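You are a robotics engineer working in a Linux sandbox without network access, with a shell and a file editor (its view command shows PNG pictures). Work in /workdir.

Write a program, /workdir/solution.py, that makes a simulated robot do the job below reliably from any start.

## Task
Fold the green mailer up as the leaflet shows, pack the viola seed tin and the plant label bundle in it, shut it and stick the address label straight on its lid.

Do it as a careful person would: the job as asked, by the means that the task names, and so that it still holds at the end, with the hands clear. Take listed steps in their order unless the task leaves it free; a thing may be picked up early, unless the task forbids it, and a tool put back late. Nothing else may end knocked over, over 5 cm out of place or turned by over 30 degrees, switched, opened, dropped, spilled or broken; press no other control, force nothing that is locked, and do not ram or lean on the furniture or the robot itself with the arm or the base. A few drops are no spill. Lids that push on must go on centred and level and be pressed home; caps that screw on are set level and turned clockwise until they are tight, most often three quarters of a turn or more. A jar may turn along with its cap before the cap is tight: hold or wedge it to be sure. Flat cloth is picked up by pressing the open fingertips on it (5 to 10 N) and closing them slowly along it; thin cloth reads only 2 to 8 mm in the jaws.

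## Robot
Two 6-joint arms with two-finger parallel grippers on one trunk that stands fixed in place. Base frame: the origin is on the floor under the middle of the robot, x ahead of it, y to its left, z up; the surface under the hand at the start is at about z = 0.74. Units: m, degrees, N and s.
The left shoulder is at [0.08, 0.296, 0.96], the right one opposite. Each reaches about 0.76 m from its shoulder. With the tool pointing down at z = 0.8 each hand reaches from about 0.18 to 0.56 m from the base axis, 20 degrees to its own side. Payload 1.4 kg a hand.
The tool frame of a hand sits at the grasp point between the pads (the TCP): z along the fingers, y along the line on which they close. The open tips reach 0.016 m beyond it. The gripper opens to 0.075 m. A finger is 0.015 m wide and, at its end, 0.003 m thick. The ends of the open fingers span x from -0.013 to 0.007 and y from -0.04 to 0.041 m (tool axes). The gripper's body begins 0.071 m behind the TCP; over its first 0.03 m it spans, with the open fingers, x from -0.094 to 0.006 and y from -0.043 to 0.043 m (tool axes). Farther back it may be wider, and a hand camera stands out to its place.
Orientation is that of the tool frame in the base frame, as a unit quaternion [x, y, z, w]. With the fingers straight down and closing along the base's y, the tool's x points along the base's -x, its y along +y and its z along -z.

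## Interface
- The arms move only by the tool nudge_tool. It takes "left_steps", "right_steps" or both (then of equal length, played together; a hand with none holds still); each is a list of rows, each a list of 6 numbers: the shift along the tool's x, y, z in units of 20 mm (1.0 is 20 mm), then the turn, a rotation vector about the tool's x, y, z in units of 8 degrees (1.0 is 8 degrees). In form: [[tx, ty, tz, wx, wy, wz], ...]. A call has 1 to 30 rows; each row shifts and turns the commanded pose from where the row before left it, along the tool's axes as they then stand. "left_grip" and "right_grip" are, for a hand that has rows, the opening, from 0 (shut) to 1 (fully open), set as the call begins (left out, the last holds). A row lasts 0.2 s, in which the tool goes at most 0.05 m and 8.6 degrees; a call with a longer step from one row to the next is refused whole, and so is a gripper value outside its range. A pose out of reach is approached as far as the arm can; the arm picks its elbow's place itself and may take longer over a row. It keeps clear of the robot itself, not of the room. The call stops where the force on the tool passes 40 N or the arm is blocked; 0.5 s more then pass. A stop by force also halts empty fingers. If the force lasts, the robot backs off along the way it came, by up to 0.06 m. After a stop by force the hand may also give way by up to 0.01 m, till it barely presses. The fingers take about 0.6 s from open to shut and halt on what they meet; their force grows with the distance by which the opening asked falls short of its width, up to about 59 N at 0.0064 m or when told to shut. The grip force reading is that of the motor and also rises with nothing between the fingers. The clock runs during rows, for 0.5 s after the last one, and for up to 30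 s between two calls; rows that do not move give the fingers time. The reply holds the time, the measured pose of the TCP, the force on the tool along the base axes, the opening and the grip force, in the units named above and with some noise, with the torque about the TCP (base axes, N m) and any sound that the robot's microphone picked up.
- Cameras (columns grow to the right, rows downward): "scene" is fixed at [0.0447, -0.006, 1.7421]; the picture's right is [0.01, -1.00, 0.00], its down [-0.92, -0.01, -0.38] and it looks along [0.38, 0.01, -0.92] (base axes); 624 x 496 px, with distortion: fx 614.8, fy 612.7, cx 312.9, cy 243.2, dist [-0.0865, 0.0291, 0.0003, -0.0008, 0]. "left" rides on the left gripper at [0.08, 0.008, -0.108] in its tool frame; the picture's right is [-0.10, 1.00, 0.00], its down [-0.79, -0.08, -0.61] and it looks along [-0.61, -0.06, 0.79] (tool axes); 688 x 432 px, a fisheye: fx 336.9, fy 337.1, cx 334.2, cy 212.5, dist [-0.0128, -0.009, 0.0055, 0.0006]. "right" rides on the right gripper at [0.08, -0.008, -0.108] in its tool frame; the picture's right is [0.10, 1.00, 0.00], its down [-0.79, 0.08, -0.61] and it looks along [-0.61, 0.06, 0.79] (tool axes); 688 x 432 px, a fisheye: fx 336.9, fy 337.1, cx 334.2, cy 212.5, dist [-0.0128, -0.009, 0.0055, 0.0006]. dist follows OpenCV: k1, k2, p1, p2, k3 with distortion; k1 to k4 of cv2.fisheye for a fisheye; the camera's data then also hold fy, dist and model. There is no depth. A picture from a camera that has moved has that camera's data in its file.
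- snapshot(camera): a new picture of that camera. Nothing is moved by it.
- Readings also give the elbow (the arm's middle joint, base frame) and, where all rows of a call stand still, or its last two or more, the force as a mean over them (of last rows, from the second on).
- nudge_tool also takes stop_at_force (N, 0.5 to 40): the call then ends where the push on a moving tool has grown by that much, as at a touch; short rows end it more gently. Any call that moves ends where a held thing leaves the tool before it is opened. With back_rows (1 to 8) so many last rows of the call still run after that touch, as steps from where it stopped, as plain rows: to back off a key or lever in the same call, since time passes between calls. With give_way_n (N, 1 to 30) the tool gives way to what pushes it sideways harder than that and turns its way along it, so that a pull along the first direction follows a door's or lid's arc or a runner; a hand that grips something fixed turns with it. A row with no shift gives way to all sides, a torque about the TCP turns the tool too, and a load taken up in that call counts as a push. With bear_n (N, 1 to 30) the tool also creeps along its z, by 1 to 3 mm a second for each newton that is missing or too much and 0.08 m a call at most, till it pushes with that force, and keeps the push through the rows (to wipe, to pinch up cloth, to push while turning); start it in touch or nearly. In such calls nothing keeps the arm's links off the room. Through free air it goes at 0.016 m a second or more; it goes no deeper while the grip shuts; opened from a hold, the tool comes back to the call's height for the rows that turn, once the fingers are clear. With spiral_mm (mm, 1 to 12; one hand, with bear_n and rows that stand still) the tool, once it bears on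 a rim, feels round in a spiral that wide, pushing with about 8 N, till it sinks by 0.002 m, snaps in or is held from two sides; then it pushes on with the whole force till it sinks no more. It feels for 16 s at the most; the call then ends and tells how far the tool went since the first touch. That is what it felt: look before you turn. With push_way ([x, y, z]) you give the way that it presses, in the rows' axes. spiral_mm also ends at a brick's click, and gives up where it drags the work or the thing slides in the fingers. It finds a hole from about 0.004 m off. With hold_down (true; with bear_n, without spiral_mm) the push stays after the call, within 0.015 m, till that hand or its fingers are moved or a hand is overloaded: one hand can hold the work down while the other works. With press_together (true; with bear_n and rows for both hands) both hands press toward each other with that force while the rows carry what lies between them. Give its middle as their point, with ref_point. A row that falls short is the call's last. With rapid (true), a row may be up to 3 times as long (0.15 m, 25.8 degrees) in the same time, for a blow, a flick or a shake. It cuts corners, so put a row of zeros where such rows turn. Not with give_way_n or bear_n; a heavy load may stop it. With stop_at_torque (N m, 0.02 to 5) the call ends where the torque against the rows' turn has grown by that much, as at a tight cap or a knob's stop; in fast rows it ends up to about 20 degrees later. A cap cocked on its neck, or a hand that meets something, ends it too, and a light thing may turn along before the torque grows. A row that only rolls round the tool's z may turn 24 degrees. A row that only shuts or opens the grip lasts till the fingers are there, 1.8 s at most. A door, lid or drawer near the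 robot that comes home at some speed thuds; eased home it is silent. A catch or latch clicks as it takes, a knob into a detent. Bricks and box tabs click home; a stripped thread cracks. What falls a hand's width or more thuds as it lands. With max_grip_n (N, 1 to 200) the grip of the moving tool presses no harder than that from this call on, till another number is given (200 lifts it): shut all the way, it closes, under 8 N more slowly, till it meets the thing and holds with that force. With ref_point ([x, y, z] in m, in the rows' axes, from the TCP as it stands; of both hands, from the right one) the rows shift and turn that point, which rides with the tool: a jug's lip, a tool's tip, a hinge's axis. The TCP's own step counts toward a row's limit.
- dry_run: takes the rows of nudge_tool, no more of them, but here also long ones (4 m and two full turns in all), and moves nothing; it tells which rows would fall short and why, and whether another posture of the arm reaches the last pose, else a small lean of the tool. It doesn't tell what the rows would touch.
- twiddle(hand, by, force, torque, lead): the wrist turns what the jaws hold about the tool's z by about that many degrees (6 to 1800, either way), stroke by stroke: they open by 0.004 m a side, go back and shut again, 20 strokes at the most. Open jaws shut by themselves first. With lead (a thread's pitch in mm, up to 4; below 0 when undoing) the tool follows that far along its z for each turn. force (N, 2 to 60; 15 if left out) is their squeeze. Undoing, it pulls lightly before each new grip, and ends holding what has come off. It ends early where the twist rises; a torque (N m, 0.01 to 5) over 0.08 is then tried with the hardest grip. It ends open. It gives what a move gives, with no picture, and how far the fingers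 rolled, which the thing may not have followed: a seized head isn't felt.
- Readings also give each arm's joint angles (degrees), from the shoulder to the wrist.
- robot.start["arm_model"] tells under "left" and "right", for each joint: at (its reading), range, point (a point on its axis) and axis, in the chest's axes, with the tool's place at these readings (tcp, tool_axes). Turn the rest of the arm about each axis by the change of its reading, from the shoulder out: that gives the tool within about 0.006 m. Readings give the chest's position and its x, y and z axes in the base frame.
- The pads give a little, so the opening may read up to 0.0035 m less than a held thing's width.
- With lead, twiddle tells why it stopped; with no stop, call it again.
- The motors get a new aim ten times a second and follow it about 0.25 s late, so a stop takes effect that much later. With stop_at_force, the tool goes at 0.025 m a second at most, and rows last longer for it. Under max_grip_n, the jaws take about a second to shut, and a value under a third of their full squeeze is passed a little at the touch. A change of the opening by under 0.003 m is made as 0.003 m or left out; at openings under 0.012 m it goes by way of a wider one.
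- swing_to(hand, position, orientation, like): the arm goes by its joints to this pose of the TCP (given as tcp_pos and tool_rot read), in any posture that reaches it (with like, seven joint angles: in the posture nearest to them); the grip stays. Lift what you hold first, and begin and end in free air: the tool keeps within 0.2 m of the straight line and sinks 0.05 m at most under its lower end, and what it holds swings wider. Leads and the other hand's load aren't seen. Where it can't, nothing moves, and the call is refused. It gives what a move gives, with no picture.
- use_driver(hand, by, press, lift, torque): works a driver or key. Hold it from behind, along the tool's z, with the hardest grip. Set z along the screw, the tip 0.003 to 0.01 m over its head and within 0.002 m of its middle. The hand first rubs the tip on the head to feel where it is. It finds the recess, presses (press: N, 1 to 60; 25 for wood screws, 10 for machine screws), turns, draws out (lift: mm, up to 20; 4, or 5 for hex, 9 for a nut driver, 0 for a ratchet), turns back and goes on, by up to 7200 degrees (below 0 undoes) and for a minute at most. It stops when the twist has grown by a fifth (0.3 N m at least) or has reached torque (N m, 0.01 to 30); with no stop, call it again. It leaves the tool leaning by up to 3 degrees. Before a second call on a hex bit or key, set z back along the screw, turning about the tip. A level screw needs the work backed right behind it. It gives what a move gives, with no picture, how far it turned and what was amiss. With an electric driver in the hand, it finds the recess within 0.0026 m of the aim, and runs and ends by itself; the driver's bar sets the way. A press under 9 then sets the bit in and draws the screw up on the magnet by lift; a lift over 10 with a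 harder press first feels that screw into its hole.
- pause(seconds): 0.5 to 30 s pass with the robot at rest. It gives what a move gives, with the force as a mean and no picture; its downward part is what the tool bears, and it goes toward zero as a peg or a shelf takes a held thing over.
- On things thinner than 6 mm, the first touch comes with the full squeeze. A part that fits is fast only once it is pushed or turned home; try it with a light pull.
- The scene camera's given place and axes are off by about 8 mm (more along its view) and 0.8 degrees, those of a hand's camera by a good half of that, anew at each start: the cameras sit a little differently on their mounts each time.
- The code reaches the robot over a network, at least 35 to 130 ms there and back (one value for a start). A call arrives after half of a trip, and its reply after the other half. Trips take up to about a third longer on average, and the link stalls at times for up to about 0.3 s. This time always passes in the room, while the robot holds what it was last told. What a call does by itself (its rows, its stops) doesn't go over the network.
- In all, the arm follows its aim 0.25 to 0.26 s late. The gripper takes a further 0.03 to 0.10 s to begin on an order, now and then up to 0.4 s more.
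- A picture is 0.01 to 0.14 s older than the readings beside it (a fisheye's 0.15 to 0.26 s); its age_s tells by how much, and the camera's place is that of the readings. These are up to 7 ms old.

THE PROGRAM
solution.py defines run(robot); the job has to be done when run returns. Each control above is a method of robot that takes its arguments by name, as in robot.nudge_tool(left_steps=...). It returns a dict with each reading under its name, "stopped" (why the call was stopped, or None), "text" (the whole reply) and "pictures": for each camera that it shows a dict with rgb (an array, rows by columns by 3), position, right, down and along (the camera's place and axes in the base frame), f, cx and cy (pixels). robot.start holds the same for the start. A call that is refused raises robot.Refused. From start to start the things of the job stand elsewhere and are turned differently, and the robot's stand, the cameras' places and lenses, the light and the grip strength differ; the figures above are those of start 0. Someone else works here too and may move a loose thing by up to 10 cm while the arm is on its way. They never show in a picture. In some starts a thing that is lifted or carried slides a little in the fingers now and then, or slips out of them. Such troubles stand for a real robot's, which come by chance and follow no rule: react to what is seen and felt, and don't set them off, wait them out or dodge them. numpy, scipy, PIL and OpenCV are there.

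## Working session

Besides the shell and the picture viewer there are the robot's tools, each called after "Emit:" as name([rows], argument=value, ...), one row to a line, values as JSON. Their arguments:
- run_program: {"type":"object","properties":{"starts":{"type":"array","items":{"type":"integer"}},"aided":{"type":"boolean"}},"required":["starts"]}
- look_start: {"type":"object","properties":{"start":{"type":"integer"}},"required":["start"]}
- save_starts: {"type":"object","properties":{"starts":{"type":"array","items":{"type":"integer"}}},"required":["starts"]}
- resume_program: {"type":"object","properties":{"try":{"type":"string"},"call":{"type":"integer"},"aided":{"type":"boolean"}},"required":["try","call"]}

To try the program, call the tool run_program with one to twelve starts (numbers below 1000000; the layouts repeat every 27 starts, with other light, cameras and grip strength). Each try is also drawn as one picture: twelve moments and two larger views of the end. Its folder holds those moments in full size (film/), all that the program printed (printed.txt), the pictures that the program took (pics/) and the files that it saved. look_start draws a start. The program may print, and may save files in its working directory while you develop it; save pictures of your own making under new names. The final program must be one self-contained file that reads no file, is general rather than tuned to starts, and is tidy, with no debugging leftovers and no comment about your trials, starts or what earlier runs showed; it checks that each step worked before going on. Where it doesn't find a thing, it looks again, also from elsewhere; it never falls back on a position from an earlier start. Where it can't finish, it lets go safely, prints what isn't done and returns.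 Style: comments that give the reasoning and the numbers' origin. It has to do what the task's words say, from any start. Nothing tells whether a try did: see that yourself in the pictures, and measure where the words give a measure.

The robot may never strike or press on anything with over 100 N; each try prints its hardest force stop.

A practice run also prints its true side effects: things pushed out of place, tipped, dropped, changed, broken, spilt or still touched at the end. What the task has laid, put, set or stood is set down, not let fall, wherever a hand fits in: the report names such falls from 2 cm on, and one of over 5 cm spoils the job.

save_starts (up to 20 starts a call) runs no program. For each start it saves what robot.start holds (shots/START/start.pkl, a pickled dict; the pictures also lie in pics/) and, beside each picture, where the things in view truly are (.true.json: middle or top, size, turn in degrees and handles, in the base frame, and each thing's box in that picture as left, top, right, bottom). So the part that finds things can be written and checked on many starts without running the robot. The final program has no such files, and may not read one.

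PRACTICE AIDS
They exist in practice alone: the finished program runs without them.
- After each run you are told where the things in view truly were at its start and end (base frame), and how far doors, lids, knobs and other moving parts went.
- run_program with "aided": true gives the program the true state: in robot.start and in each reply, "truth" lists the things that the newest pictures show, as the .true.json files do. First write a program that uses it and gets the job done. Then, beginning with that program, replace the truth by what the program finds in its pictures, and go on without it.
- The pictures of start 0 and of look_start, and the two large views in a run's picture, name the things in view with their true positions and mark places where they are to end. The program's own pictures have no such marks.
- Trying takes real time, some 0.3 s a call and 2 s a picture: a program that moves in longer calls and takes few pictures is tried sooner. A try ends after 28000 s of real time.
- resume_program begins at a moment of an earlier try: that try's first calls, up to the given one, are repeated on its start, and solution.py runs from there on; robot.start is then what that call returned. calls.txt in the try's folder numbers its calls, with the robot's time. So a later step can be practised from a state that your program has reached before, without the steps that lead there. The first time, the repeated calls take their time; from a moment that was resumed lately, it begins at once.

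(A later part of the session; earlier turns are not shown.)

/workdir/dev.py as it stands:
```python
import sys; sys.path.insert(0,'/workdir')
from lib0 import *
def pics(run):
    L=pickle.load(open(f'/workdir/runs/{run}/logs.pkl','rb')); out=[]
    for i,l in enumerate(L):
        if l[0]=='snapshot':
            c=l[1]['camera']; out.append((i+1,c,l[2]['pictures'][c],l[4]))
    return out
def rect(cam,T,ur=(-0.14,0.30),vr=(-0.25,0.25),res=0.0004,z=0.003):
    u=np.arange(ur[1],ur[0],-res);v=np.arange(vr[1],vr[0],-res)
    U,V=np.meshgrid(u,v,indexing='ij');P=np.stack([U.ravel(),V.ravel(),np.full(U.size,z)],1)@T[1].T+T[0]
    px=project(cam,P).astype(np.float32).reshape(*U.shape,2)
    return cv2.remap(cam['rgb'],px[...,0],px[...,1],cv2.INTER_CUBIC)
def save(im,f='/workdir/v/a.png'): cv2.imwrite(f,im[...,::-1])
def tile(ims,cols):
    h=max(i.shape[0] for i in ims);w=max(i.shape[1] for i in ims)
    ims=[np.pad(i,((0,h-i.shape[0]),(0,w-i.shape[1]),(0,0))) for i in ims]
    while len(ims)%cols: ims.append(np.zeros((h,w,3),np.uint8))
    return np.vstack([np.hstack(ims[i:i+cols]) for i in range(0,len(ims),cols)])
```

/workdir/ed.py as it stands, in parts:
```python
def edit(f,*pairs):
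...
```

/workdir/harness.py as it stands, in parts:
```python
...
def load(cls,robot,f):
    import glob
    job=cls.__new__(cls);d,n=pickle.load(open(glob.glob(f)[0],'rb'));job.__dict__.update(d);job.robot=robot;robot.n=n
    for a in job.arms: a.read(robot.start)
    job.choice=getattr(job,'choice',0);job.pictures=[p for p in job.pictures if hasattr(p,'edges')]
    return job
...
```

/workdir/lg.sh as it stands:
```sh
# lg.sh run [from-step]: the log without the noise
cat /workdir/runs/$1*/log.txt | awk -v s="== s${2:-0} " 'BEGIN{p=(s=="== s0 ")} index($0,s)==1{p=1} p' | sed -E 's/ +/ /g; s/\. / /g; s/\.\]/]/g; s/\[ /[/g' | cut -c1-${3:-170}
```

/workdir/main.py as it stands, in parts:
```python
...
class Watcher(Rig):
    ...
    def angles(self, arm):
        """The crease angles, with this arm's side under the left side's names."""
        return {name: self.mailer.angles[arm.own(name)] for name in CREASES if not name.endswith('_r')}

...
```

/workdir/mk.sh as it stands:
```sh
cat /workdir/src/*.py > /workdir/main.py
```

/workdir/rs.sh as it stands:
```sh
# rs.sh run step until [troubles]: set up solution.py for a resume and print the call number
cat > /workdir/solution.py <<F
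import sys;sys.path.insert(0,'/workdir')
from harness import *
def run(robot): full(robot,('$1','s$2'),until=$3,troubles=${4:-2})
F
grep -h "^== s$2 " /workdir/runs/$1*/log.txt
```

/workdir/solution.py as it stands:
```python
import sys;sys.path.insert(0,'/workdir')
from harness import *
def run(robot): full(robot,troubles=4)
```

```bash
cd /workdir && cat src/4_rig.py | sed -n 1,190p; sh lg.sh 141_start418 8 | head -60; cat w6.py w7.py
```

```text
# ---------------------------------------------------------------------------- moving and looking

AT_REST = 6  # still rows before a hand's picture: far out, the arm swings for a second after a quick move


class Rig:
    """The two arms and three cameras, and what is known of the mailer."""

    def __init__(self, robot):
        self.robot = robot
        self.left, self.right = self.arms = Arm('left', robot.start), Arm('right', robot.start)
        self.scene_error = np.zeros(6)
        self.table_colours = {}
        self.mailer = Mailer((0, 0, 0))
        self.sounds = ''

    def call(self, control, **arguments):
        try:
            reply = getattr(self.robot, control)(**arguments)
        except self.robot.Refused as refusal:
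            raise Trouble(f'{control} was refused: {refusal}') from refusal
        if 'left_tcp_pos' in reply:
            for arm in self.arms:
                arm.read(reply)
            self.sounds += ' '.join(re.findall('heard: (.*)', reply['text'])) + ' '
        return reply

    def other(self, arm):
        return self.right if arm is self.left else self.left

    def settle(self, arm):
        """Rows are relative, so the robot's command has to be known: this sets it to where the hand is."""
        arm.resync()
        self.call('swing_to', hand=arm.name, position=(arm.sent[0] / 1000).tolist(),
                  orientation=Rotation.from_matrix(arm.sent[1]).as_quat().tolist())

    def move(self, paths, frame=None, tip=TIP, stride=20, gap=None, squeeze=200, still=0):
        """Play a path for one arm or for both, in the mailer's frame unless another is given."""
        plans = {arm: arm.plan(steps or [To()], frame or self.mailer.frame, tip, stride) for arm, steps in paths.items()}
        length = max(map(len, plans.values())) + still
        queue = [{arm: plan[min(i, len(plan) - 1)] for arm, plan in plans.items()} for i in range(length)]
        options = {} if gap is None else {arm.name + '_grip': gap / OPEN for arm in paths}
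        # Lifting the limit on the squeeze while opening jerks what is held, so it is only set to close.
        if gap is not None and all(gap <= max(arm.gap, 0) for arm in paths):
            options['max_grip_n'] = squeeze
        stops = 0
        while queue:
            rows, sources, poses = self.rows_for(queue)
            reply = self.call('nudge_tool', **options, **{arm.name + '_steps': rows[arm] for arm in rows})
            if reply['stopped']:
                stops += 1
                row = self.after_stop(reply['stopped'], stops)
                # A stop takes the push out of both hands, so both are sent their commands again.
                queue = [{**{arm: arm.sent for arm in self.arms}, **entry} for entry in queue[sources[min(row, len(sources)) - 1]:]]
                for arm in self.arms:
                    arm.sent = arm.reading
            else:
                queue, options = queue[sources[self.rows_done(reply['text'], poses) - 1] + 1:], {}

    def after_stop(self, reason, stops):
        """The row to go on from, if the stop was harmless: card that only shifted in the jaws, a single
        jolt to the hand that holds the mailer, or a hand that counts as blocked by what it is meant to push."""
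        where = re.search(r'row (\d+) \((left|right) hand\): the (held|force|arm)', reason)
        if where:
            arm = getattr(self, where.group(2))
            harmless = {'held': arm.gap > 0.8 and stops < 5, 'force': arm.push[2] < -10 and stops < 2,
                        'arm': arm.push.any() and stops < 2}
            if harmless[where.group(3)]:
                return int(where.group(1))
        for arm in self.arms:
            arm.resync()
        raise Trouble('a move ' + reason.split(';')[0])

    def rows_done(self, text, poses):
        """A row that falls short ends the call, and the command stays where that row got to. With
        the soft joints' long way to a push, a little short only means a little less force."""
        shortfalls = re.findall(r'(left|right) hand out of reach.*?row (\d+).*?short by ([\d.]+) m', text)
        done = min([int(row) for _, row, _ in shortfalls] + [len(commands) - 1 for commands in poses.values()])
        for arm, commands in poses.items():
            short = sum(1000 * float(metres) for name, _, metres in shortfalls if name == arm.name)
            (tcp0, tool0), (tcp1, tool1) = commands[done - 1:done + 1]
            share = max(0, 1 - short / (norm(tcp1 - tcp0) + 1e-9))
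            arm.sent = tcp0 + share * (tcp1 - tcp0), tool0 @ rotation(share * rotvec_of(tool0.T @ tool1))
        if any(float(metres) > 0.025 for _, _, metres in shortfalls):
            raise Trouble('a move fell short')
        return done

    @staticmethod
    def rows_for(queue):
        """As much of the queue as fits in one call: the rows, the entry that each comes from, and
        the commanded poses before and after each."""
        rows, sources, poses = {arm: [] for arm in queue[0]}, [], {arm: [arm.sent] for arm in queue[0]}
        for i, entry in enumerate(queue):
            changes = {arm: (tcp - arm.sent[0], rotvec_of(arm.sent[1].T @ tool)) for arm, (tcp, tool) in entry.items()}
            # A row may go 50 mm and 8.6 degrees, and a call may have 30 rows.
            count = 1 + int(max(max(norm(shift) / 49, np.degrees(norm(turn)) / 8.5) for shift, turn in changes.values()))
            if len(sources) + count > 30:
                break
            for arm, (shift, turn) in changes.items():
                for _ in range(count):
                    tcp, tool = poses[arm][-1]
                    rows[arm].append((np.r_[shift @ tool / 20, np.degrees(turn) / 8] / count).tolist())
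                    poses[arm].append((tcp + shift / count, tool @ rotation(turn / count)))
                arm.sent = entry[arm]
            sources += [i] * count
        return rows, sources, poses

    def go(self, arm, *steps, **options):
        self.move({arm: steps}, **options)

    def check(self, ok, complaint):
        if not ok:
            raise Trouble(complaint)

    def pinch(self, arm, squeeze, *steps, between=(1, 6.5), frame=None):
        """Shut the jaws, which takes a second under a limit. One layer of card reads 2 to 3.5 mm."""
        self.go(arm, *steps, frame=frame, gap=0, squeeze=squeeze, still=2 if steps else 5)
        if arm.gap > between[1]:  # from wide open it takes longer
            self.wait(1)
        self.mark('pinched')
        self.check(between[0] < arm.gap < between[1], f'the {arm.name} jaws shut on {arm.gap:.1f} mm')

    def hold_still(self, arm, seconds):
        """Give the crease in these jaws time to set."""
        self.mark('top')
        self.check(arm.gap > 1, f'the card slipped from the {arm.name} jaws')
        self.wait(seconds)

    def wait(self, seconds):
        if self.call('pause', seconds=seconds)['stopped']:
            for arm in self.arms:
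                arm.resync()
            raise Trouble('a hand was stopped while it waited')

    def mark(self, tag):
        pass

    def at(self, arm, tip=TIP, frame=None):
        """Where the fingertips are, in the arm's own mirrored frame."""
        return arm.local(arm.true_pose(arm.q), frame or self.mailer.frame, tip)[0]

    def aimed_at(self, arm, tip=TIP, frame=None):
        return arm.local(arm.aim, frame or self.mailer.frame, tip)[0]

    def picture(self, camera, shot=None):
        picture = Picture(shot or self.call('snapshot', camera=camera)['pictures'][camera], self.table_colours.get(camera))
        picture.arm = {arm.name: arm for arm in self.arms}.get(camera)
        self.place_camera(picture)
        return picture

    def camera_of(self, picture, errors):
        if picture.arm:
            return picture.arm.true_camera(picture.arm.joints_of(picture), errors)
        return picture.told[0] + errors[:3], rotation(errors[3:]) @ picture.told[1]

    def place_camera(self, picture):
        picture.eye, picture.axes = self.camera_of(picture, picture.arm.errors if picture.arm else self.scene_error)

    # ------------------------------------------------------------------------ calibration

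    def park(self, *arms):
        """Out to the side and above everything on the table."""
        self.move({arm: [To(vec(260, 340, 190), leaning(5, 0))] for arm in arms}, frame=flat_frame(0, 0, 0), stride=45)

    def find_blank(self):
        """From the scene camera, and once more with the arms out of its way if that is unclear."""
        for attempt in range(3):
            try:
                picture = self.picture('scene')
                poses = grid(np.arange(180, 580, 14), np.arange(-320, 321, 14), np.arange(-55, 56, 5))
                mailer, score = search_pose(Mailer((0, 0, 0)), [picture], poses)
                if score > 0.45:
                    self.mailer = fit_mailer(mailer, [picture], (20, 20, 8), {}, (0.1, 0.01), (20, 12, 8, 5, 3), True).mailer
                    return picture
            except Trouble:
                pass
            self.move({arm: [To(vec(260 - 60 * attempt, 380 + 50 * attempt, 200), leaning(5, 10))] for arm in self.arms},
                      frame=flat_frame(0, 0, 0), stride=45)
        raise Trouble('the flat mailer was not found')

    def camera_slopes(self, arm, q):
        """How the hand camera's place depends on the calibration's unknowns, each scaled by its spread."""
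        eye, axes = arm.true_camera(q)
        moved = [arm.true_camera(q, arm.errors + 0.01 * change) for change in np.diag(Arm.DOUBT)]
        return 100 * np.array([np.r_[e - eye, 250 * rotvec_of(a @ axes.T)] for e, a in moved]).T

    def calibration_postures(self, arm, lens, count=11):
        """Postures that see much of the blank's outline and together tell most about the arm."""
        rng, (origin, axes) = np.random.default_rng(0), self.mailer.frame
        corners = self.mailer.edges[:, :, 0].reshape(-1, 3)
== s8 pack the seed tin call 369 clock 747.2 MB 457
370 score 0.32 [8.7 -19.7 0 ] lwt=85 liw=94 | d [-1 -0] 0 
373 hover [-5 1.1 0 ] 0.01 fw=89 | d [-2 0] 0 L[-43 460 98][0 1 2]g74.4
377 gripped score 0.69 [-0 -1.5 0 ] 0 | d [-2 0] 0 L[-51 480 8][-2 2 1]g54.2
383 above score 0.55 [1.7 7.6 0 ] -89 | d [-2 0] 0 L[-4 -10 85][-2 0 -1]g54.2
 ! 384 stopped in row 6 (left hand): the held thing left the tool; the commanded pose is now the measured one
386 seated | d [-2 0] 0 L[18 -21 22][3 -3 6]g0.0
386 TROUBLE While trying to pack the seed tin: the viola seed tin slipped from the jaws.
405 LOOK [425 0 1] lwt=82 liw=98
406 score 0.77 [12.3 -20.4 0 ] lwt=85 liw=94 | d [-1 0] 0 
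== s9 pack the label bundle call 406 clock 804.5 MB 457
407 score 0.23 [4.4 -2.7 0 ] | d [-1 0] 0 
 plan [425 0 1] Llid=10
 plan -> [410 -30 20]
412 pinched | d [-0 -3] 0 L[-14 88 32][1 -2 2]g9.0
420 LOOK [410 -30 21] fw=92 lwt=82 liw=98
423 hover [5.4 2.8 0 ] -0.17 fw=89 | d [-1 -0] 0 L[319 321 94][-1 1 1]g44.0
426 hover [-2 -1.6 0 ] -0.02 | d [-1 -0] 0 L[312 318 93][2 0 3]g44.0
430 gripped score 0.62 [5.5 -3 0 ] -1 | d [-1 -0] 0 L[347 327 10][4 -1 3]g21.4
435 above score 0.59 [-1 0.5 0 ] 89 liw=95 | d [-1 -1] 0 L[-21 -2 81][0 3 -1]g21.4
437 seated | d [-1 -1] 0 L[-24 -6 25][1 0 15]g21.4
437 TROUBLE While trying to pack the label bundle: the plant label bundle did not go down into the tray.
455 LOOK [409 -30 20] fw=92 liw=98
460 above score 0.60 [-1 0.5 -0 ] 90 fw=89 liw=95 | d [1 -2] 0 L[-23 -4 83][-1 1 0]g21.4
462 seated | d [1 -2] 0 L[-24 -5 24][1 1 15]g21.4
462 TROUBLE While trying to pack the label bundle: the plant label bundle did not go down into the tray.
480 LOOK [409 -30 20] fw=92 liw=98
485 above score 0.59 [-1 0.5 0 ] 89 fw=89 liw=95 | d [1 -2] 0 L[-21 -6 84][0 -1 2]g21.4
487 seated | d [1 -2] 0 L[-24 -7 24][1 -1 15]g21.4
487 TROUBLE While trying to pack the label bundle: the plant label bundle did not go down into the tray.
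505 LOOK [408 -29 20] fw=92 liw=98
510 above score 0.59 [-1.1 0.5 -0 ] 90 fw=89 liw=95 | d [1 -2] 0 L[-21 -5 81][0 0 -1]g21.4
512 seated | d [1 -2] 0 L[-24 -6 25][1 -1 15]g21.4
512 TROUBLE While trying to pack the label bundle: the plant label bundle did not go down into the tray.
"wing angles before the shut, and the lid at the marks"
import pickle,glob,re,sys
for r in sys.argv[1:]:
  for d in sorted(glob.glob(f'/workdir/runs/{r}*')):
    t=open(d+'/log.txt').read();m=re.search(r'== s13 .*? call (\d+)',t)
    if not m: continue
    n=int(m.group(1));L=[l for l in pickle.load(open(d+'/looks.pkl','rb'))]
    an={};got=None
    for l in L:
        if l['n']<=n+0:
            an.update({k:l['true'][1][k] for k in l['known']});got=l['got'][1]
    s=t[m.end():].split('== s14')[0];lid=0;out=[]
    for ln in s.split('\n'):
        x=re.search(r' l=(-?\d+)',ln)
        if x and 'LOOK' not in ln: lid=x.group(1)
        y=re.match(r'\d+ +(43|fork|60|in) ',ln)
        if y and len(out)<4: out.append(lid)
    print(d.split('/')[-1],' '.join(f'{k}={an.get(k,-1):.0f}({got[k]:.0f})' for k in('wing','wing_r','tuck','lid')),'|',*out,'TROUBLE'*('TROUBLE' in s))
import pickle,glob,re,sys
for r in sys.argv[1:]:
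  for d in sorted(glob.glob(f'/workdir/runs/{r}*')):
    t=open(d+'/log.txt').read();m=re.search(r'== s11 .*? call (\d+)',t);e=re.search(r'== s13 .*? call (\d+)',t)
    if not e: continue
    a,b=int(m.group(1)) if m else 0,int(e.group(1));clock=0;S={'left':[],'right':[]};t0={}
    for name,k,r,n in pickle.load(open(d+'/logs.pkl','rb')):
        clock=r.get('clock',clock)
        if a<=n<=b and name=='snapshot' and k['camera']=='scene':
            for x in r['truth']:
                for s in S:
                    if x['name']==f'green mailer {s} lid wing':
                        if x['now']>120: t0[s]=clock
                        if s in t0: S[s].append(f"{x['now']:.0f}@{clock-t0[s]:.0f}")
    print(d.split('/')[-1],' '.join(S['left']),'|',' '.join(S['right']))
```

```bash
cd /workdir && cat pc.py pk.py; python pc.py 141_start418:383 141_start418:406 141_start418:435; python - <<'E'
import pickle,numpy as np
L=pickle.load(open('/workdir/runs/141_start418/logs.pkl','rb'))
for name,k,r,n in L:
    if 376<=n<=406 and 'truth' in r:
        for t in r['truth']:
            if 'tin' in t['name']: print(n,name,k.get('camera'),t['centre'],t['yaw'],t['tilt'])
E
```

```text
"pc.py run:n[:cam] ... tile the program's pictures of log call n (or the last before), cropped about the mailer"
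import sys,glob,re,os,pickle
from dev import *
ims=[]
for a in sys.argv[1:]:
    r,n,*c=a.split(':');c=c[0] if c else 'scene'
    d=glob.glob(f'/workdir/runs/{r}*')[0];fs=sorted(glob.glob(f'{d}/pics/*_{c}.png'),key=lambda f:int(os.path.basename(f).split('_')[0]))
    ns=[m for name,k,_,m in pickle.load(open(d+'/logs.pkl','rb')) if name=='snapshot' and k['camera']==c]
    fs=fs[-len(ns):];i=max(i for i,m in enumerate(ns) if m<=int(n));im=cv2.imread(fs[i])[...,::-1];print(ns[i],os.path.basename(fs[i]),end='; ')
    ims.append(cv2.resize(im[90:450,110:530],None,fx=1.3,fy=1.3,interpolation=cv2.INTER_CUBIC) if c=='scene' else cv2.resize(im,(546,343)))
save(tile(ims,min(3,len(ims))))
"pk.py run: the packed tray of each start (the left hand's picture after the last thing went in), and the end"
import sys,glob,os,json
from dev import *
ims=[]
for d in sorted(glob.glob(f'/workdir/runs/{sys.argv[1]}_*')):
    C=[l.split() for l in open(d+'/calls.txt')];C=[(int(c[0]),float(c[1]),c[3]) for c in C if len(c)>3]
    P=[c[0] for a,c in zip(C,C[1:]) if c[2]=='pause' and c[1]-a[1]>14]
    fs=sorted(glob.glob(d+'/pics/*.png'),key=lambda f:int(os.path.basename(f).split('_')[0]));S=[c[0] for c in C if c[2]=='snapshot'];fs=fs[-len(S):]
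    f=[f for f,n in zip(fs,S) if n<P[-1] and f.endswith('scene.png')][-1]
    j=json.load(open(f[:-3]+'json'));im=cv2.imread(f)[...,::-1]
    g=(im[...,1].astype(int)*2-im[...,0]*1.3-im[...,2]*1.1>12).astype(np.uint8);n,l,st,c=cv2.connectedComponentsWithStats(cv2.morphologyEx(g,cv2.MORPH_OPEN,np.ones((5,5))))
    x,y=c[1+st[1:,4].argmax()].astype(int);t=cv2.getRectSubPix(np.ascontiguousarray(im),(130,130),(float(x),float(y)))
    t=cv2.resize(t,None,fx=2.4,fy=2.4,interpolation=cv2.INTER_CUBIC);cv2.putText(t,d.split('start')[1],(4,18),0,0.6,(255,255,0),2);ims.append(t)
save(tile(ims,5))
383 408_scene.png; 406 431_scene.png; 435 460_scene.png; 376 snapshot left [0.36, 0.479, 0.748] 113.0 0
377 snapshot scene [0.36, 0.479, 0.748] 113.0 0
378 nudge_tool None [0.405, 0.25, 0.783] -89.0 14
379 nudge_tool None [0.404, 0.2, 0.783] -89.0 14
380 nudge_tool None [0.403, 0.2, 0.824] -89.0 13
381 nudge_tool None [0.415, 0.0, 0.822] -89.0 13
382 snapshot left [0.415, 0.0, 0.822] -89.0 13
383 snapshot scene [0.415, 0.0, 0.822] -89.0 13
384 nudge_tool None [0.429, -0.01, 0.751] -91.0 0
385 nudge_tool None [0.433, -0.011, 0.751] -91.0 0
386 snapshot scene [0.433, -0.011, 0.751] -91.0 0
387 nudge_tool None [0.433, -0.011, 0.751] -91.0 0
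388 nudge_tool None [0.431, -0.012, 0.751] -91.0 0
389 nudge_tool None [0.431, -0.012, 0.751] -91.0 0
390 nudge_tool None [0.431, -0.012, 0.751] -91.0 0
391 nudge_tool None [0.431, -0.012, 0.751] -91.0 0
392 nudge_tool None [0.431, -0.012, 0.751] -91.0 0
393 nudge_tool None [0.431, -0.012, 0.751] -91.0 0
394 nudge_tool None [0.431, -0.012, 0.751] -91.0 0
395 nudge_tool None [0.431, -0.012, 0.751] -91.0 0
396 swing_to None [0.431, -0.012, 0.751] -91.0 0
397 swing_to None [0.431, -0.012, 0.751] -91.0 0
398 nudge_tool None [0.431, -0.012, 0.751] -91.0 0
399 nudge_tool None [0.431, -0.012, 0.751] -91.0 0
400 snapshot left [0.431, -0.012, 0.751] -91.0 0
401 snapshot right [0.431, -0.012, 0.751] -91.0 0
402 nudge_tool None [0.431, -0.012, 0.751] -91.0 0
403 snapshot scene [0.431, -0.012, 0.751] -91.0 0
404 snapshot left [0.431, -0.012, 0.751] -91.0 0
405 snapshot right [0.431, -0.012, 0.751] -91.0 0
406 snapshot scene [0.431, -0.012, 0.751] -91.0 0
```

View /workdir/v/a.png

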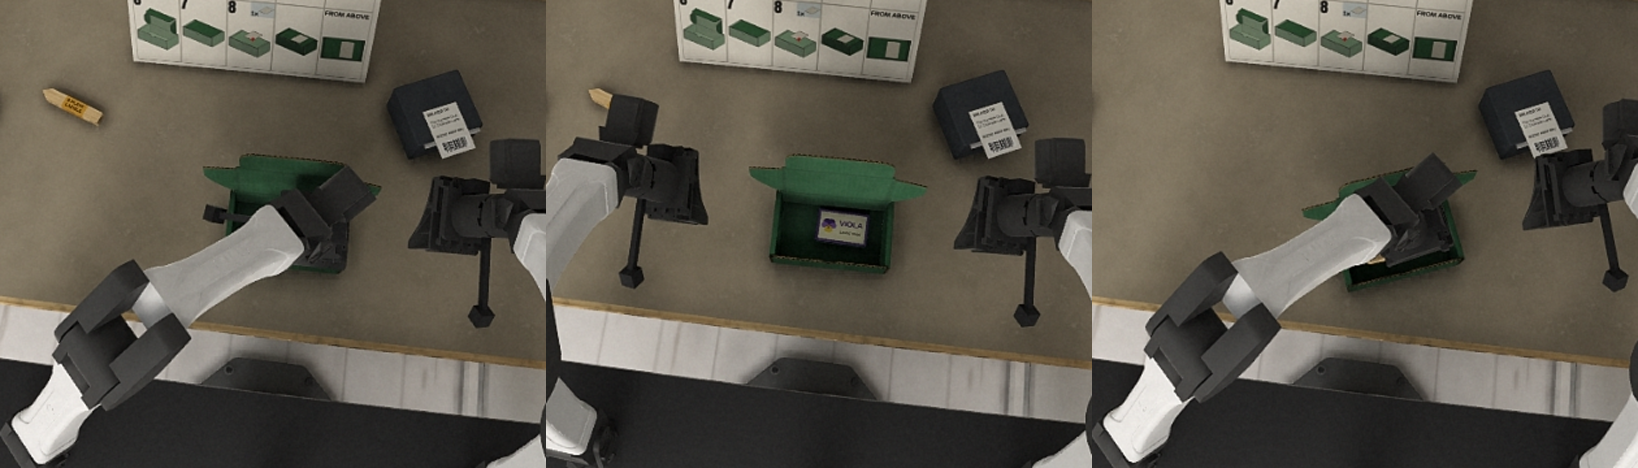

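```bash
cd /workdir && for d in runs/13[0-9]_* runs/14[0-9]_*; do grep -A14 "^== s8" $d/log.txt | grep -E "^[0-9]+ +score" | tail -1 | sed -E "s/ +/ /g; s/\|.*//; s|^|$(basename $d) |"; done | head -40; python w7.py 141 140 139 2>/dev/null; python w6.py 141 140 139 138 137 136 135 134 133 132 131 130
```

```text
133_start409 391 score 0.21 [ 36.6 -30.8 0. ] 
133_start410 404 score 0.21 [ 35.1 -31.3 0. ] 
133_start411 393 score 0.22 [8.7 7.8 0. ] 
133_start412 473 score 0.20 [9.8 6.8 0. ] 
133_start413 434 score 0.24 [12.5 0.9 0. ] 
133_start414 410 score 0.21 [8.9 3.8 0. ] 
133_start415 399 score 0.21 [9.4 2.8 0. ] 
133_start416 396 score 0.21 [ 7.6 16.2 0. ] 
139_start410 376 score 0.33 [ 7.7 -18.7 0. ] 
141_start417 419 score 0.23 [14. 0.5 0. ] 
141_start418 407 score 0.23 [ 4.4 -2.7 0. ] 
141_start419 397 score 0.21 [ 30. -26.5 0. ] 
141_start420 540 score 0.22 [ 36.6 -30.2 0. ] 
141_start421 468 score 0.24 [10.4 3.4 0. ] 
141_start422 451 score 0.22 [11.2 6.6 0. ] 
141_start423 390 score 0.22 [11.9 3.9 0. ] 
141_start424 448 score 0.20 [ 29.5 -29.5 0. ] 
141_start417 144@0 85@26 85@34 85@35 85@43 85@47 85@63 85@70 85@95 | 147@0 86@25
141_start419 149@0 88@25 88@34 88@35 87@43 87@47 87@62 87@70 87@96 | 143@0 84@26
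141_start420 146@0 86@26 86@34 86@36 86@43 83@48 82@63 81@70 78@96 | 153@0 90@25
141_start421 149@0 87@25 87@37 87@46 87@53 88@54 87@62 86@66 87@81 86@89 85@114 | 148@0 87@25
141_start422 146@0 86@26 86@35 86@37 86@44 86@49 86@64 86@72 86@98 | 149@0 88@26
141_start423 150@0 88@26 88@34 88@36 88@43 88@48 88@63 87@70 87@95 | 144@0 84@25
141_start424 144@0 84@26 84@35 84@36 84@44 81@49 79@64 78@72 76@97 | 152@0 89@26
141_start417 wing=85(87) wing_r=86(87) tuck=72(81) lid=1(-1) | 20 36 52 75 
141_start419 wing=87(90) wing_r=84(85) tuck=69(71) lid=-2(-2) | 24 29 29 71 
141_start420 wing=78(81) wing_r=90(92) tuck=69(73) lid=5(1) | 20 23 26 26 TROUBLE
141_start421 wing=85(88) wing_r=87(86) tuck=65(65) lid=-5(-0) | 20 31 49 72 
141_start422 wing=86(87) wing_r=88(90) tuck=69(70) lid=2(-1) | 28 38 56 78 
141_start423 wing=87(89) wing_r=84(87) tuck=69(73) lid=-1(-0) | 21 29 52 75 
141_start424 wing=76(77) wing_r=89(93) tuck=69(76) lid=0(1) | 18 23 23 30 TROUBLE
137_start409 wing=87(89) wing_r=86(87) tuck=70(77) lid=2(-2) | 23 36 58 75 
133_start410 wing=84(87) wing_r=95(97) tuck=68(71) lid=4(0) | 21 26 49 74 
133_start411 wing=88(90) wing_r=84(87) tuck=73(82) lid=-1(-1) | 23 29 39 74 
133_start412 wing=86(87) wing_r=86(87) tuck=72(79) lid=2(-1) | 20 29 42 71 
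133_start413 wing=88(89) wing_r=83(84) tuck=57(58) lid=2(-2) | 27 27 27 70 
133_start414 wing=87(89) wing_r=86(86) tuck=70(76) lid=-1(-1) | 22 32 49 74 
133_start415 wing=88(89) wing_r=86(86) tuck=59(59) lid=-1(-0) | 23 33 52 74 
133_start416 wing=83(85) wing_r=94(95) tuck=68(78) lid=0(0) | 25 25 25 64 
```

```bash
cd /workdir && sh lg.sh 141_start420 10 | head -60
```

```text
== s10 fold the tuck flap call 576 clock 1093.9 MB 477
 plan [334 -90 17] Lj5=4 Rchest=5
 plan -> [380 -15 -4]
581 pinched fw=89 | d [-1 1] 0 R[-16 89 30][-1 0 0]g8.8
589 LOOK [374 -18 -4] fw=92
593 pinched fw=89 | d [-1 -2] 0 L[-12 88 31][3 -1 1]g8.8
596 LOOK [375 -19 -5] 
600 pinched l=6 tf=14 | d [3 -2] 2 L[-15 89 28][2 -2 -2]g9.0 R[34 55 196][-1 0 0]g2.9
602 top liw=96 l=-1 lwt=85 tf=123 | d [3 -1] 6 L[-19 87 20][-2 -3 -10]g9.0 R[17 59 152][-14 4 14]g6.6
612 LOOK [367 -17 -2] fw=92 l=3 tf=81 lwt=82 ERR tf=81(72)
== s11 fold the left wing call 612 clock 1174.8 MB 477
 plan [367 -17 -2] Rchest=4
 plan -> [390 45 4]
617 pinched fw=89 liw=90 lwt=90 tf=74 | d [1 -2] -1 L[-13 90 31][2 0 1]g8.8
625 LOOK [388 44 4] fw=92 lwt=82 liw=98 ERR tf=77(69)
629 pinched fw=89 liw=90 riw=100 lwt=89 | d [-1 5] 0 R[-12 86 31][3 -4 1]g8.8
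632 LOOK [389 50 4] fw=92 lwt=82 liw=98
636 pinched llw=-2 liw=90 lwt=89 | d [-0 -1] -1 L[53 101 118][0 -1 1]g2.2 R[-16 92 27][0 -3 -3]g8.8
638 top llw=66 l=-1 tf=69 | d [-0 -1] -1 L[36 89 121][3 -2 3]g2.2 R[-16 93 26][0 -3 -4]g8.8
644 LOOK [391 50 4] l=3 tf=73 llw=28 lwt=82 liw=98
647 wing llw=146 liw=91 l=-6 lwt=89 tf=69 | d [-2 -1] 0 L[36 51 122][8 -1 7]g0.0 R[-17 93 26][1 -3 -4]g8.8
655 LOOK [392 48 3] l=-1 llw=88 lwt=82 liw=98
== s12 fold the right wing call 655 clock 1266.5 MB 477
659 pinched liw=91 lwt=89 | d [-1 -1] 0 L[-13 89 29][2 0 -1]g8.8
662 LOOK [399 43 4] lwt=82 liw=98
666 pinched liw=91 rlw=2 lwt=89 | d [-1 0] 0 L[-16 91 28][4 -3 -2]g8.8 R[57 101 119][1 -1 1]g2.2
668 top llw=83 rlw=65 | d [-2 -1] -1 L[-16 91 26][3 -4 -4]g8.8 R[37 91 120][4 0 2]g2.2
674 LOOK [398 42 3] bw=86 l=6 tf=72 llw=88 rlw=37 lwt=82 liw=98 ERR llw=88(82)
677 wing llw=81 liw=91 rlw=153 lwt=89 tf=69 | d [1 -1] 1 L[-17 91 26][4 -5 -4]g8.8 R[39 51 123][8 -1 8]g0.0
685 LOOK [398 41 3] bw=90 l=1 tf=73 rlw=92 lwt=82 liw=98
== s13 shut the lid call 685 clock 1336.3 MB 477
688 press llw=78 liw=91 l=6 lwt=88 tf=124 | d [0 -0] 0 L[28 8 141][-10 3 -18]g39.8
690 43 l=20 | d [-3 -1] 0 L[1 7 127][13 3 3]g40.3
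 ! 691 stopped in row 3 (left hand): the held thing left the tool; the commanded pose is now the measured one
693 fork l=23 tf=140 | d [-8 -2] 1 L[-1 6 123][14 2 9]g27.5
695 60 liw=85 l=26 lwt=95 tf=146 | d [-8 -2] 1 L[-3 5 119][21 0 22]g27.7
697 in tf=157 | d [-50 -7] 5 L[-21 -3 87][9 -8 11]g27.7
699 half l=16 tf=142 | d [-52 -7] 4 L[-27 -3 81][10 -6 7]g34.3
701 upright l=-0 tf=92 | d [-52 -6] 4 L[-28 1 88][17 -3 7]g52.4
703 pressed | d [-51 -6] 4 L[-28 0 86][20 -5 19]g52.4
708 LOOK [379 164 -38] bw=85 l=36 tf=69 lwt=82 liw=98 POSE [3.2 -1.1 -133.9] ERR l=36(3) tf=69(84) ex 0.18
708 TROUBLE While trying to shut the lid: the crease lid is at 36 degrees.
727 LOOK [373 126 -88] bw=92 l=11 tf=78 POSE [-0.9 0.1 -179.3] ex 0.78
 plan [373 126 -88] Lj2=104 Lj3=16 Lj5=22 Lroom=8 Lmotor=58 Rj5=23 Rchest=18
 plan -> [390 15 -8]
732 pinched lwt=94 | d [29 -1] 166 L[-16 88 30][-1 -1 0]g0.0 R[287 110 123][0 0 3]g0.0
732 TROUBLE While trying to shut the lid: the left jaws shut on 0.0 mm.
752 LOOK [372 96 -102] rlw=85 lwt=82 POSE [0 0.2 -179.9] ex 0.84
 plan [372 96 -102] Lj2=131 Lj3=17 Lj5=25 Lroom=4 Lmotor=40 Rj3=2 Rj5=18 Rchest=17
 plan -> [390 15 -8]
757 pinched rlw=89 lwt=93 | d [30 -2] 166 L[-15 88 30][0 -1 0]g0.0 R[277 37 121][1 1 1]g14.1
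757 TROUBLE While trying to shut the lid: the left jaws shut on 0.0 mm.
777 LOOK [364 66 -116] l=8 llw=75 rlw=86 lwt=82 POSE [-0.4 -0.3 -179.9] ex 0.72
 plan [364 66 -116] Lj2=150 Lj3=18 Lj5=24 Lroom=7 Lmotor=47 Rj2=12 Rj3=14 Rj5=9 Rchest=16
 plan -> [390 15 -8]
782 pinched llw=78 liw=86 rlw=89 lwt=93 | d [31 -2] 166 L[-13 87 28][2 -3 -2]g0.0 R[254 -28 121][2 -1 1]g27.9
782 TROUBLE While trying to shut the lid: the left jaws shut on 0.0 mm.
```

```bash
cd /workdir && sh lg.sh 141_start424 13 150 | head -40; for d in runs/133_* runs/141_*; do echo $(basename $d) $(sh lg.sh $(basename $d) 13 | grep -E "^[0-9]+ (43|fork|60|in) " | head -4 | sed -E 's/.*[LR]\[[^]]*\](\[[^]]*\]).*/\1/'); done;  for d in runs/133_* runs/141_*; do sh lg.sh $(basename $d) 8 | grep -E "^[0-9]+ score" | sed -n 2p | cut -d'|' -f1; done
```

```text
== s13 shut the lid call 580 clock 1159.3 MB 477
583 press lwt=75 l=6 rlw=89 rwt=90 tf=128 liw=104 | d [0 0] 0 L[26 10 135][-12 6 -25]g39.8
585 43 l=18 riw=90 | d [-7 -0] 1 L[1 8 125][12 4 1]g40.0
 ! 586 stopped in row 3 (left hand): the held thing left the tool; the commanded pose is now the measured one
588 fork l=23 llw=82 tf=144 | d [-16 -3] 2 L[-7 5 120][8 1 6]g27.1
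590 60 lwt=79 tf=148 liw=101 | d [-16 -3] 2 L[-8 4 117][16 -1 19]g27.3
592 in lwt=95 l=30 tf=160 liw=85 | d [-25 -7] 2 L[-11 -3 105][19 -8 28]g27.4
 ! 593 stopped in row 1 (left hand): the held thing left the tool; the commanded pose is now the measured one
595 in l=38 llw=87 | d [-29 -7] 6 L[-19 -4 92][11 -9 15]g22.2
 ! 596 stopped in row 2 (left hand): the held thing left the tool; the commanded pose is now the measured one
598 in l=43 tf=166 | d [-31 -8] 6 L[-20 -5 90][10 -10 13]g16.5
598 TROUBLE While trying to shut the lid: the tuck flap did not clear the front wall.
619 LOOK [353 158 35] l=1 tf=74 llw=77 rlw=86 lwt=82 rwt=82 liw=98 riw=98 POSE [-21.1 -38.6 -42.2] ERR l=1(24) tf=74(127) llw=77(84) ex 0.35
 plan [353 158 35] Lchest=19
 plan -> [380 45 4]
 ! 620 stopped in row 7 (left hand): the held thing left the tool; the commanded pose is now the measured one
625 pinched lwt=94 l=19 rlw=89 rwt=89 llw=84 tf=138 liw=86 | d [80 246] 71 R[-13 89 30][2 0 0]g0.0
625 TROUBLE While trying to shut the lid: the right jaws shut on 0.0 mm.
 ! 640 stopped in row 4 (left hand): the held thing left the tool; the commanded pose is now the measured one
649 LOOK [298 297 73] l=4 tf=73 llw=80 rlw=92 lwt=82 rwt=82 liw=98 POSE [0.6 -27.4 -20.7] ERR l=4(28) tf=73(122) ex 0.39
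 plan [298 297 73] floor=16 Lchest=28 Rj2=178 Rj3=5
 plan -> [390 45 4]
654 pinched l=21 riw=90 rlw=89 rwt=89 tf=97 liw=86 | d [98 62] 18 R[-13 90 30][2 0 0]g0.0
654 TROUBLE While trying to shut the lid: the right jaws shut on 0.0 mm.
673 LOOK [271 410 91] bw=92 tf=77 llw=84 rwt=82 liw=98 riw=98 ERR tf=77(97)
 plan [271 410 91] card=5 floor=27 Lchest=24 Rj2=347 Rj3=8 Rchest=6
 plan -> [390 15 0]
678 pinched lwt=93 riw=93 rwt=87 tf=97 liw=86 | d [26 -9] -13 L[583 86 119][0 0 -1]g30.1 R[-3 94 69][12 5 39]g9.2
687 LOOK [421 15 -13] tf=86 lwt=82 rwt=82 liw=98 riw=98 ERR tf=86(97)
690 press lwt=93 l=30 riw=101 rwt=78 tf=121 liw=86 | d [0 3] 0 L[0 6 120][-6 2 -21]g40.4
692 43 | d [-8 3] 1 L[-9 6 120][5 2 -3]g40.4
694 fork tf=143 | d [-12 2] 2 L[-8 5 117][10 1 5]g27.1
696 60 tf=148 | d [-13 2] 2 L[-7 4 113][19 -1 18]g27.1
698 in l=56 llw=88 | d [-13 2] 2 L[-21 3 86][11 -2 11]g27.1
 ! 699 stopped in row 1 (left hand): the held thing left the tool; the commanded pose is now the measured one
701 in l=59 tf=157 | d [-12 0] 4 L[-20 1 85][12 -4 11]g20.7
703 half l=64 tf=139 | d [-16 -1] 4 L[-31 2 81][5 -1 6]g34.9
705 upright l=72 tf=104 | d [-18 -0] 4 L[-44 4 79][2 0 -2]g52.9
707 pressed l=92 tf=98 | d [-21 0] 5 L[-50 4 62][-2 -1 -5]g51.9
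712 LOOK [402 20 -8] l=72 lwt=82 rwt=82 liw=98 riw=98
133_start409
133_start410 [14 2 5] [10 -1 10] [0 -1 5] [-7 0 -3]
133_start411 [9 2 5] [9 1 9] [9 0 14] [-5 1 -3]
133_start412 [12 0 5] [7 -2 6] [4 -2 9] [-3 -2 0]
133_start413 [9 3 3] [12 1 10] [20 -1 23] [0 0 2]
133_start414 [9 3 0] [5 3 3] [1 2 4] [-5 2 -2]
133_start415 [9 3 4] [5 2 6] [-1 2 3] [-3 0 -1]
133_start416 [10 -1 4] [12 -2 12] [21 -3 25] [4 -3 6]
141_start417 [15 2 4] [3 1 3] [-1 1 3] [-5 0 -3]
141_start418
141_start419 [15 3 1] [10 -1 8] [19 -2 21] [-3 -1 1]
141_start420 [13 3 3] [14 2 9] [21 0 22] [9 -8 11]
141_start421 [12 1 5] [5 1 6] [0 1 4] [-4 0 -1]
141_start422 [9 4 1] [3 3 3] [-1 4 1] [-4 4 -5]
141_start423 [14 0 5] [11 -1 9] [-1 -1 4] [-5 -1 -3]
141_start424 [12 4 1] [8 1 6] [16 -1 19] [19 -8 28]
390 score 0.78 [20 -14.2 0 ] 
403 score 0.77 [22 -14.8 0 ] 
392 score 0.79 [18.7 -10.1 0 ] 
472 score 0.79 [19.5 -14.9 0 ] 
433 score 0.79 [21 -13.8 0 ] 
409 score 0.79 [19 -15.4 0 ] rlw=-1 
398 score 0.79 [21 -14.3 0 ] 
395 score 0.78 [18.5 -16.1 0 ] liw=95 
418 score 0.77 [24 -17.3 0 ] 
406 score 0.77 [12.3 -20.4 0 ] lwt=85 liw=94 
396 score 0.78 [21.6 -10.8 0 ] 
539 score 0.77 [21 -14.2 0 ] 
467 score 0.79 [20.6 -13.2 0 ] 
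450 score 0.78 [21.7 -9.8 0 ] 
389 score 0.78 [20.5 -14.2 0 ] tf=-0 
447 score 0.79 [17.5 -14.6 0 ] liw=101 
```

```bash
cd /workdir && cat ed.py && python - <<'E'
from ed import edit
edit('7_fold',('''        """Pinch a finished side wall, which is 9 mm thick."""
        self.go(arm, To(SIDE_HOLD.point + vec(-40, 0, 70), SIDE_HOLD.turn), gap=36, stride=30)
        self.go(arm, To(SIDE_HOLD.point + vec(-10, 0, 30)), SIDE_HOLD, stride=12, still=1)
''','''        """Pinch a finished side wall, which is 9 mm thick. A folded wing would come within 14 mm
        of the hand's body, and nearer as the lid sways, so then the hand stays that much farther back."""
        hold = SIDE_HOLD.point - 14 * (self.angles(arm)['wing'] > 45) * SIDE_HOLD.turn[:, 2]
        self.go(arm, To(SIDE_HOLD.point + vec(-40, 0, 70), SIDE_HOLD.turn), gap=36, stride=30)
        self.go(arm, To(hold + vec(-10, 0, 30)), To(hold), stride=12, still=1)
'''))
E
sh rs.sh 141_start420 12 13; sh rs.sh 141_start424 12 13 >/dev/null; sh rs.sh 141_start420 12 12
```

```text
def edit(f,*pairs):
    "(old,new) or (from,upto,new)"
    s=open(f'/workdir/src/{f}.py').read()
    for p in pairs:
        if len(p)==2:
            assert s.count(p[0])==1,(f,p[0],s.count(p[0]));s=s.replace(*p)
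        else:
            a=s.index(p[0]);b=s.index(p[1],a) if p[1] else len(s);s=s[:a]+p[2]+s[b:]
    open(f'/workdir/src/{f}.py','w').write(s)
    import os;os.system('sh /workdir/mk.sh')
== s12 fold the right wing call 655 clock 1266.5 MB 477
== s12 fold the right wing call 655 clock 1266.5 MB 477
```

Emit:
resume_program(try="141_start420", call=655, aided=true)

```text
start 420: the program ran to its end; ended at 1335 s after 30 calls; force stops 0; side effects: none; picture: runs/142_start420/film.png
truly, at the start (base frame, m): green mailer middle [0.365, 0.149, 0.741], turned -111.0 degrees; viola seed tin middle [0.273, 0.47, 0.748], turned -131.0 degrees; green mailer inside top [0.368, 0.147, 0.743], turned -111.0 degrees; plant label bundle middle [0.537, 0.429, 0.748], turned -106.0 degrees; address label middle [0.515, -0.128, 0.815], turned -94.0 degrees; green mailer right wall top middle [0.308, 0.002, 0.741], turned to 0.0 degrees (shut 90.0, open 0.0); green mailer right outer wall middle [0.32, 0.033, 0.741], turned to -0.0 degrees (shut 90.0, open 0.0); green mailer right front ear middle [0.247, 0.073, 0.741], turned to -0.0 degrees (shut 90.0, open 0.0); green mailer right inner wall middle [0.296, -0.03, 0.741], turned to 0.0 degrees (shut 90.0, open 0.0); green mailer right back ear middle [0.401, 0.013, 0.741], turned to 0.0 degrees (shut 90.0, open 0.0); green mailer front wall middle [0.286, 0.179, 0.741], turned to 0.0 degrees (shut 90.0, open 0.0); cover card middle [0.358, 0.635, 0.751], turned -89.0 degrees; pink blotter middle [0.273, 0.635, 0.751], turned -91.0 degrees; green mailer left inner wall middle [0.433, 0.327, 0.741], turned to 0.0 degrees (shut 90.0, open 0.0); green mailer left front ear middle [0.328, 0.284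, 0.741], turned to -0.0 degrees (shut 90.0, open 0.0); batten rest middle [0.406, 0.635, 0.744], turned -90.0 degrees
truly, at the end (base frame, m): green mailer middle [0.391, 0.048, 0.741], turned -86.0 degrees; viola seed tin middle [0.416, 0.035, 0.751], turned 93.0 degrees; green mailer inside top [0.395, 0.048, 0.743], turned -86.0 degrees; plant label bundle middle [0.369, 0.038, 0.751], turned 92.0 degrees; address label middle [0.515, -0.128, 0.815], turned -94.0 degrees; green mailer left lid wing middle [0.419, 0.134, 0.855], turned to 85.9 degrees (shut 90.0, open 0.0); green mailer right lid wing middle [0.43, -0.033, 0.855], turned to 86.6 degrees (shut 90.0, open 0.0); green mailer left wall top middle [0.385, 0.138, 0.803], turned to 87.9 degrees (shut 90.0, open 0.0); green mailer right wall top middle [0.397, -0.042, 0.803], turned to 80.0 degrees (shut 90.0, open 0.0); green mailer left outer wall middle [0.385, 0.141, 0.772], turned to 89.5 degrees (shut 90.0, open 0.0); green mailer right outer wall middle [0.397, -0.045, 0.772], turned to 89.6 degrees (shut 90.0, open 0.0); green mailer left inner wall middle [0.385, 0.134, 0.773], turned to 91.4 degrees (shut 90.0, open 0.0); green mailer right inner wall middle [0.397, -0.038, 0.774], turned to 99.3 degrees (shut 90.0, open 0.0); green mailer right back ear middle [0.427, -0.04, 0.771], turned to 89.5 degrees (shut 90.0, open 0.0); label feeder middle [0.556, -0.131, 0.777], turned -94.0 degrees; green mailer tuck flap middle [0.423, 0.05, 0.917], turned to 68.3 degrees (shut 90.0, open 0.0)
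truly, parts that move: green mailer right wall top turns from 90 (shut) to 0 (open) degrees: 0 at the start, -0.2 to 87.8 on the way, 80 at the end; green mailer right outer wall turns from 90 (shut) to 0 (open) degrees: -0 at the start, -0.1 to 90.4 on the way, 89.6 at the end; green mailer right front ear turns from 90 (shut) to 0 (open) degrees: -0 at the start, -31.1 to 160.7 on the way, 89.5 at the end; green mailer right inner wall turns from 90 (shut) to 0 (open) degrees: 0 at the start, -1.2 to 108.6 on the way, 99.3 at the end; green mailer right back ear turns from 90 (shut) to 0 (open) degrees: 0 at the start, -27.9 to 163.3 on the way, 89.5 at the end; green mailer front wall turns from 90 (shut) to 0 (open) degrees: 0 at the start, -0.2 to 147.7 on the way, 89.3 at the end; green mailer left inner wall turns from 90 (shut) to 0 (open) degrees: 0 at the start, -0.2 to 109.9 on the way, 91.4 at the end; green mailer left front ear turns from 90 (shut) to 0 (open) degrees: -0 at the start, -34.4 to 160.4 on the way, 89.5 at the end
```

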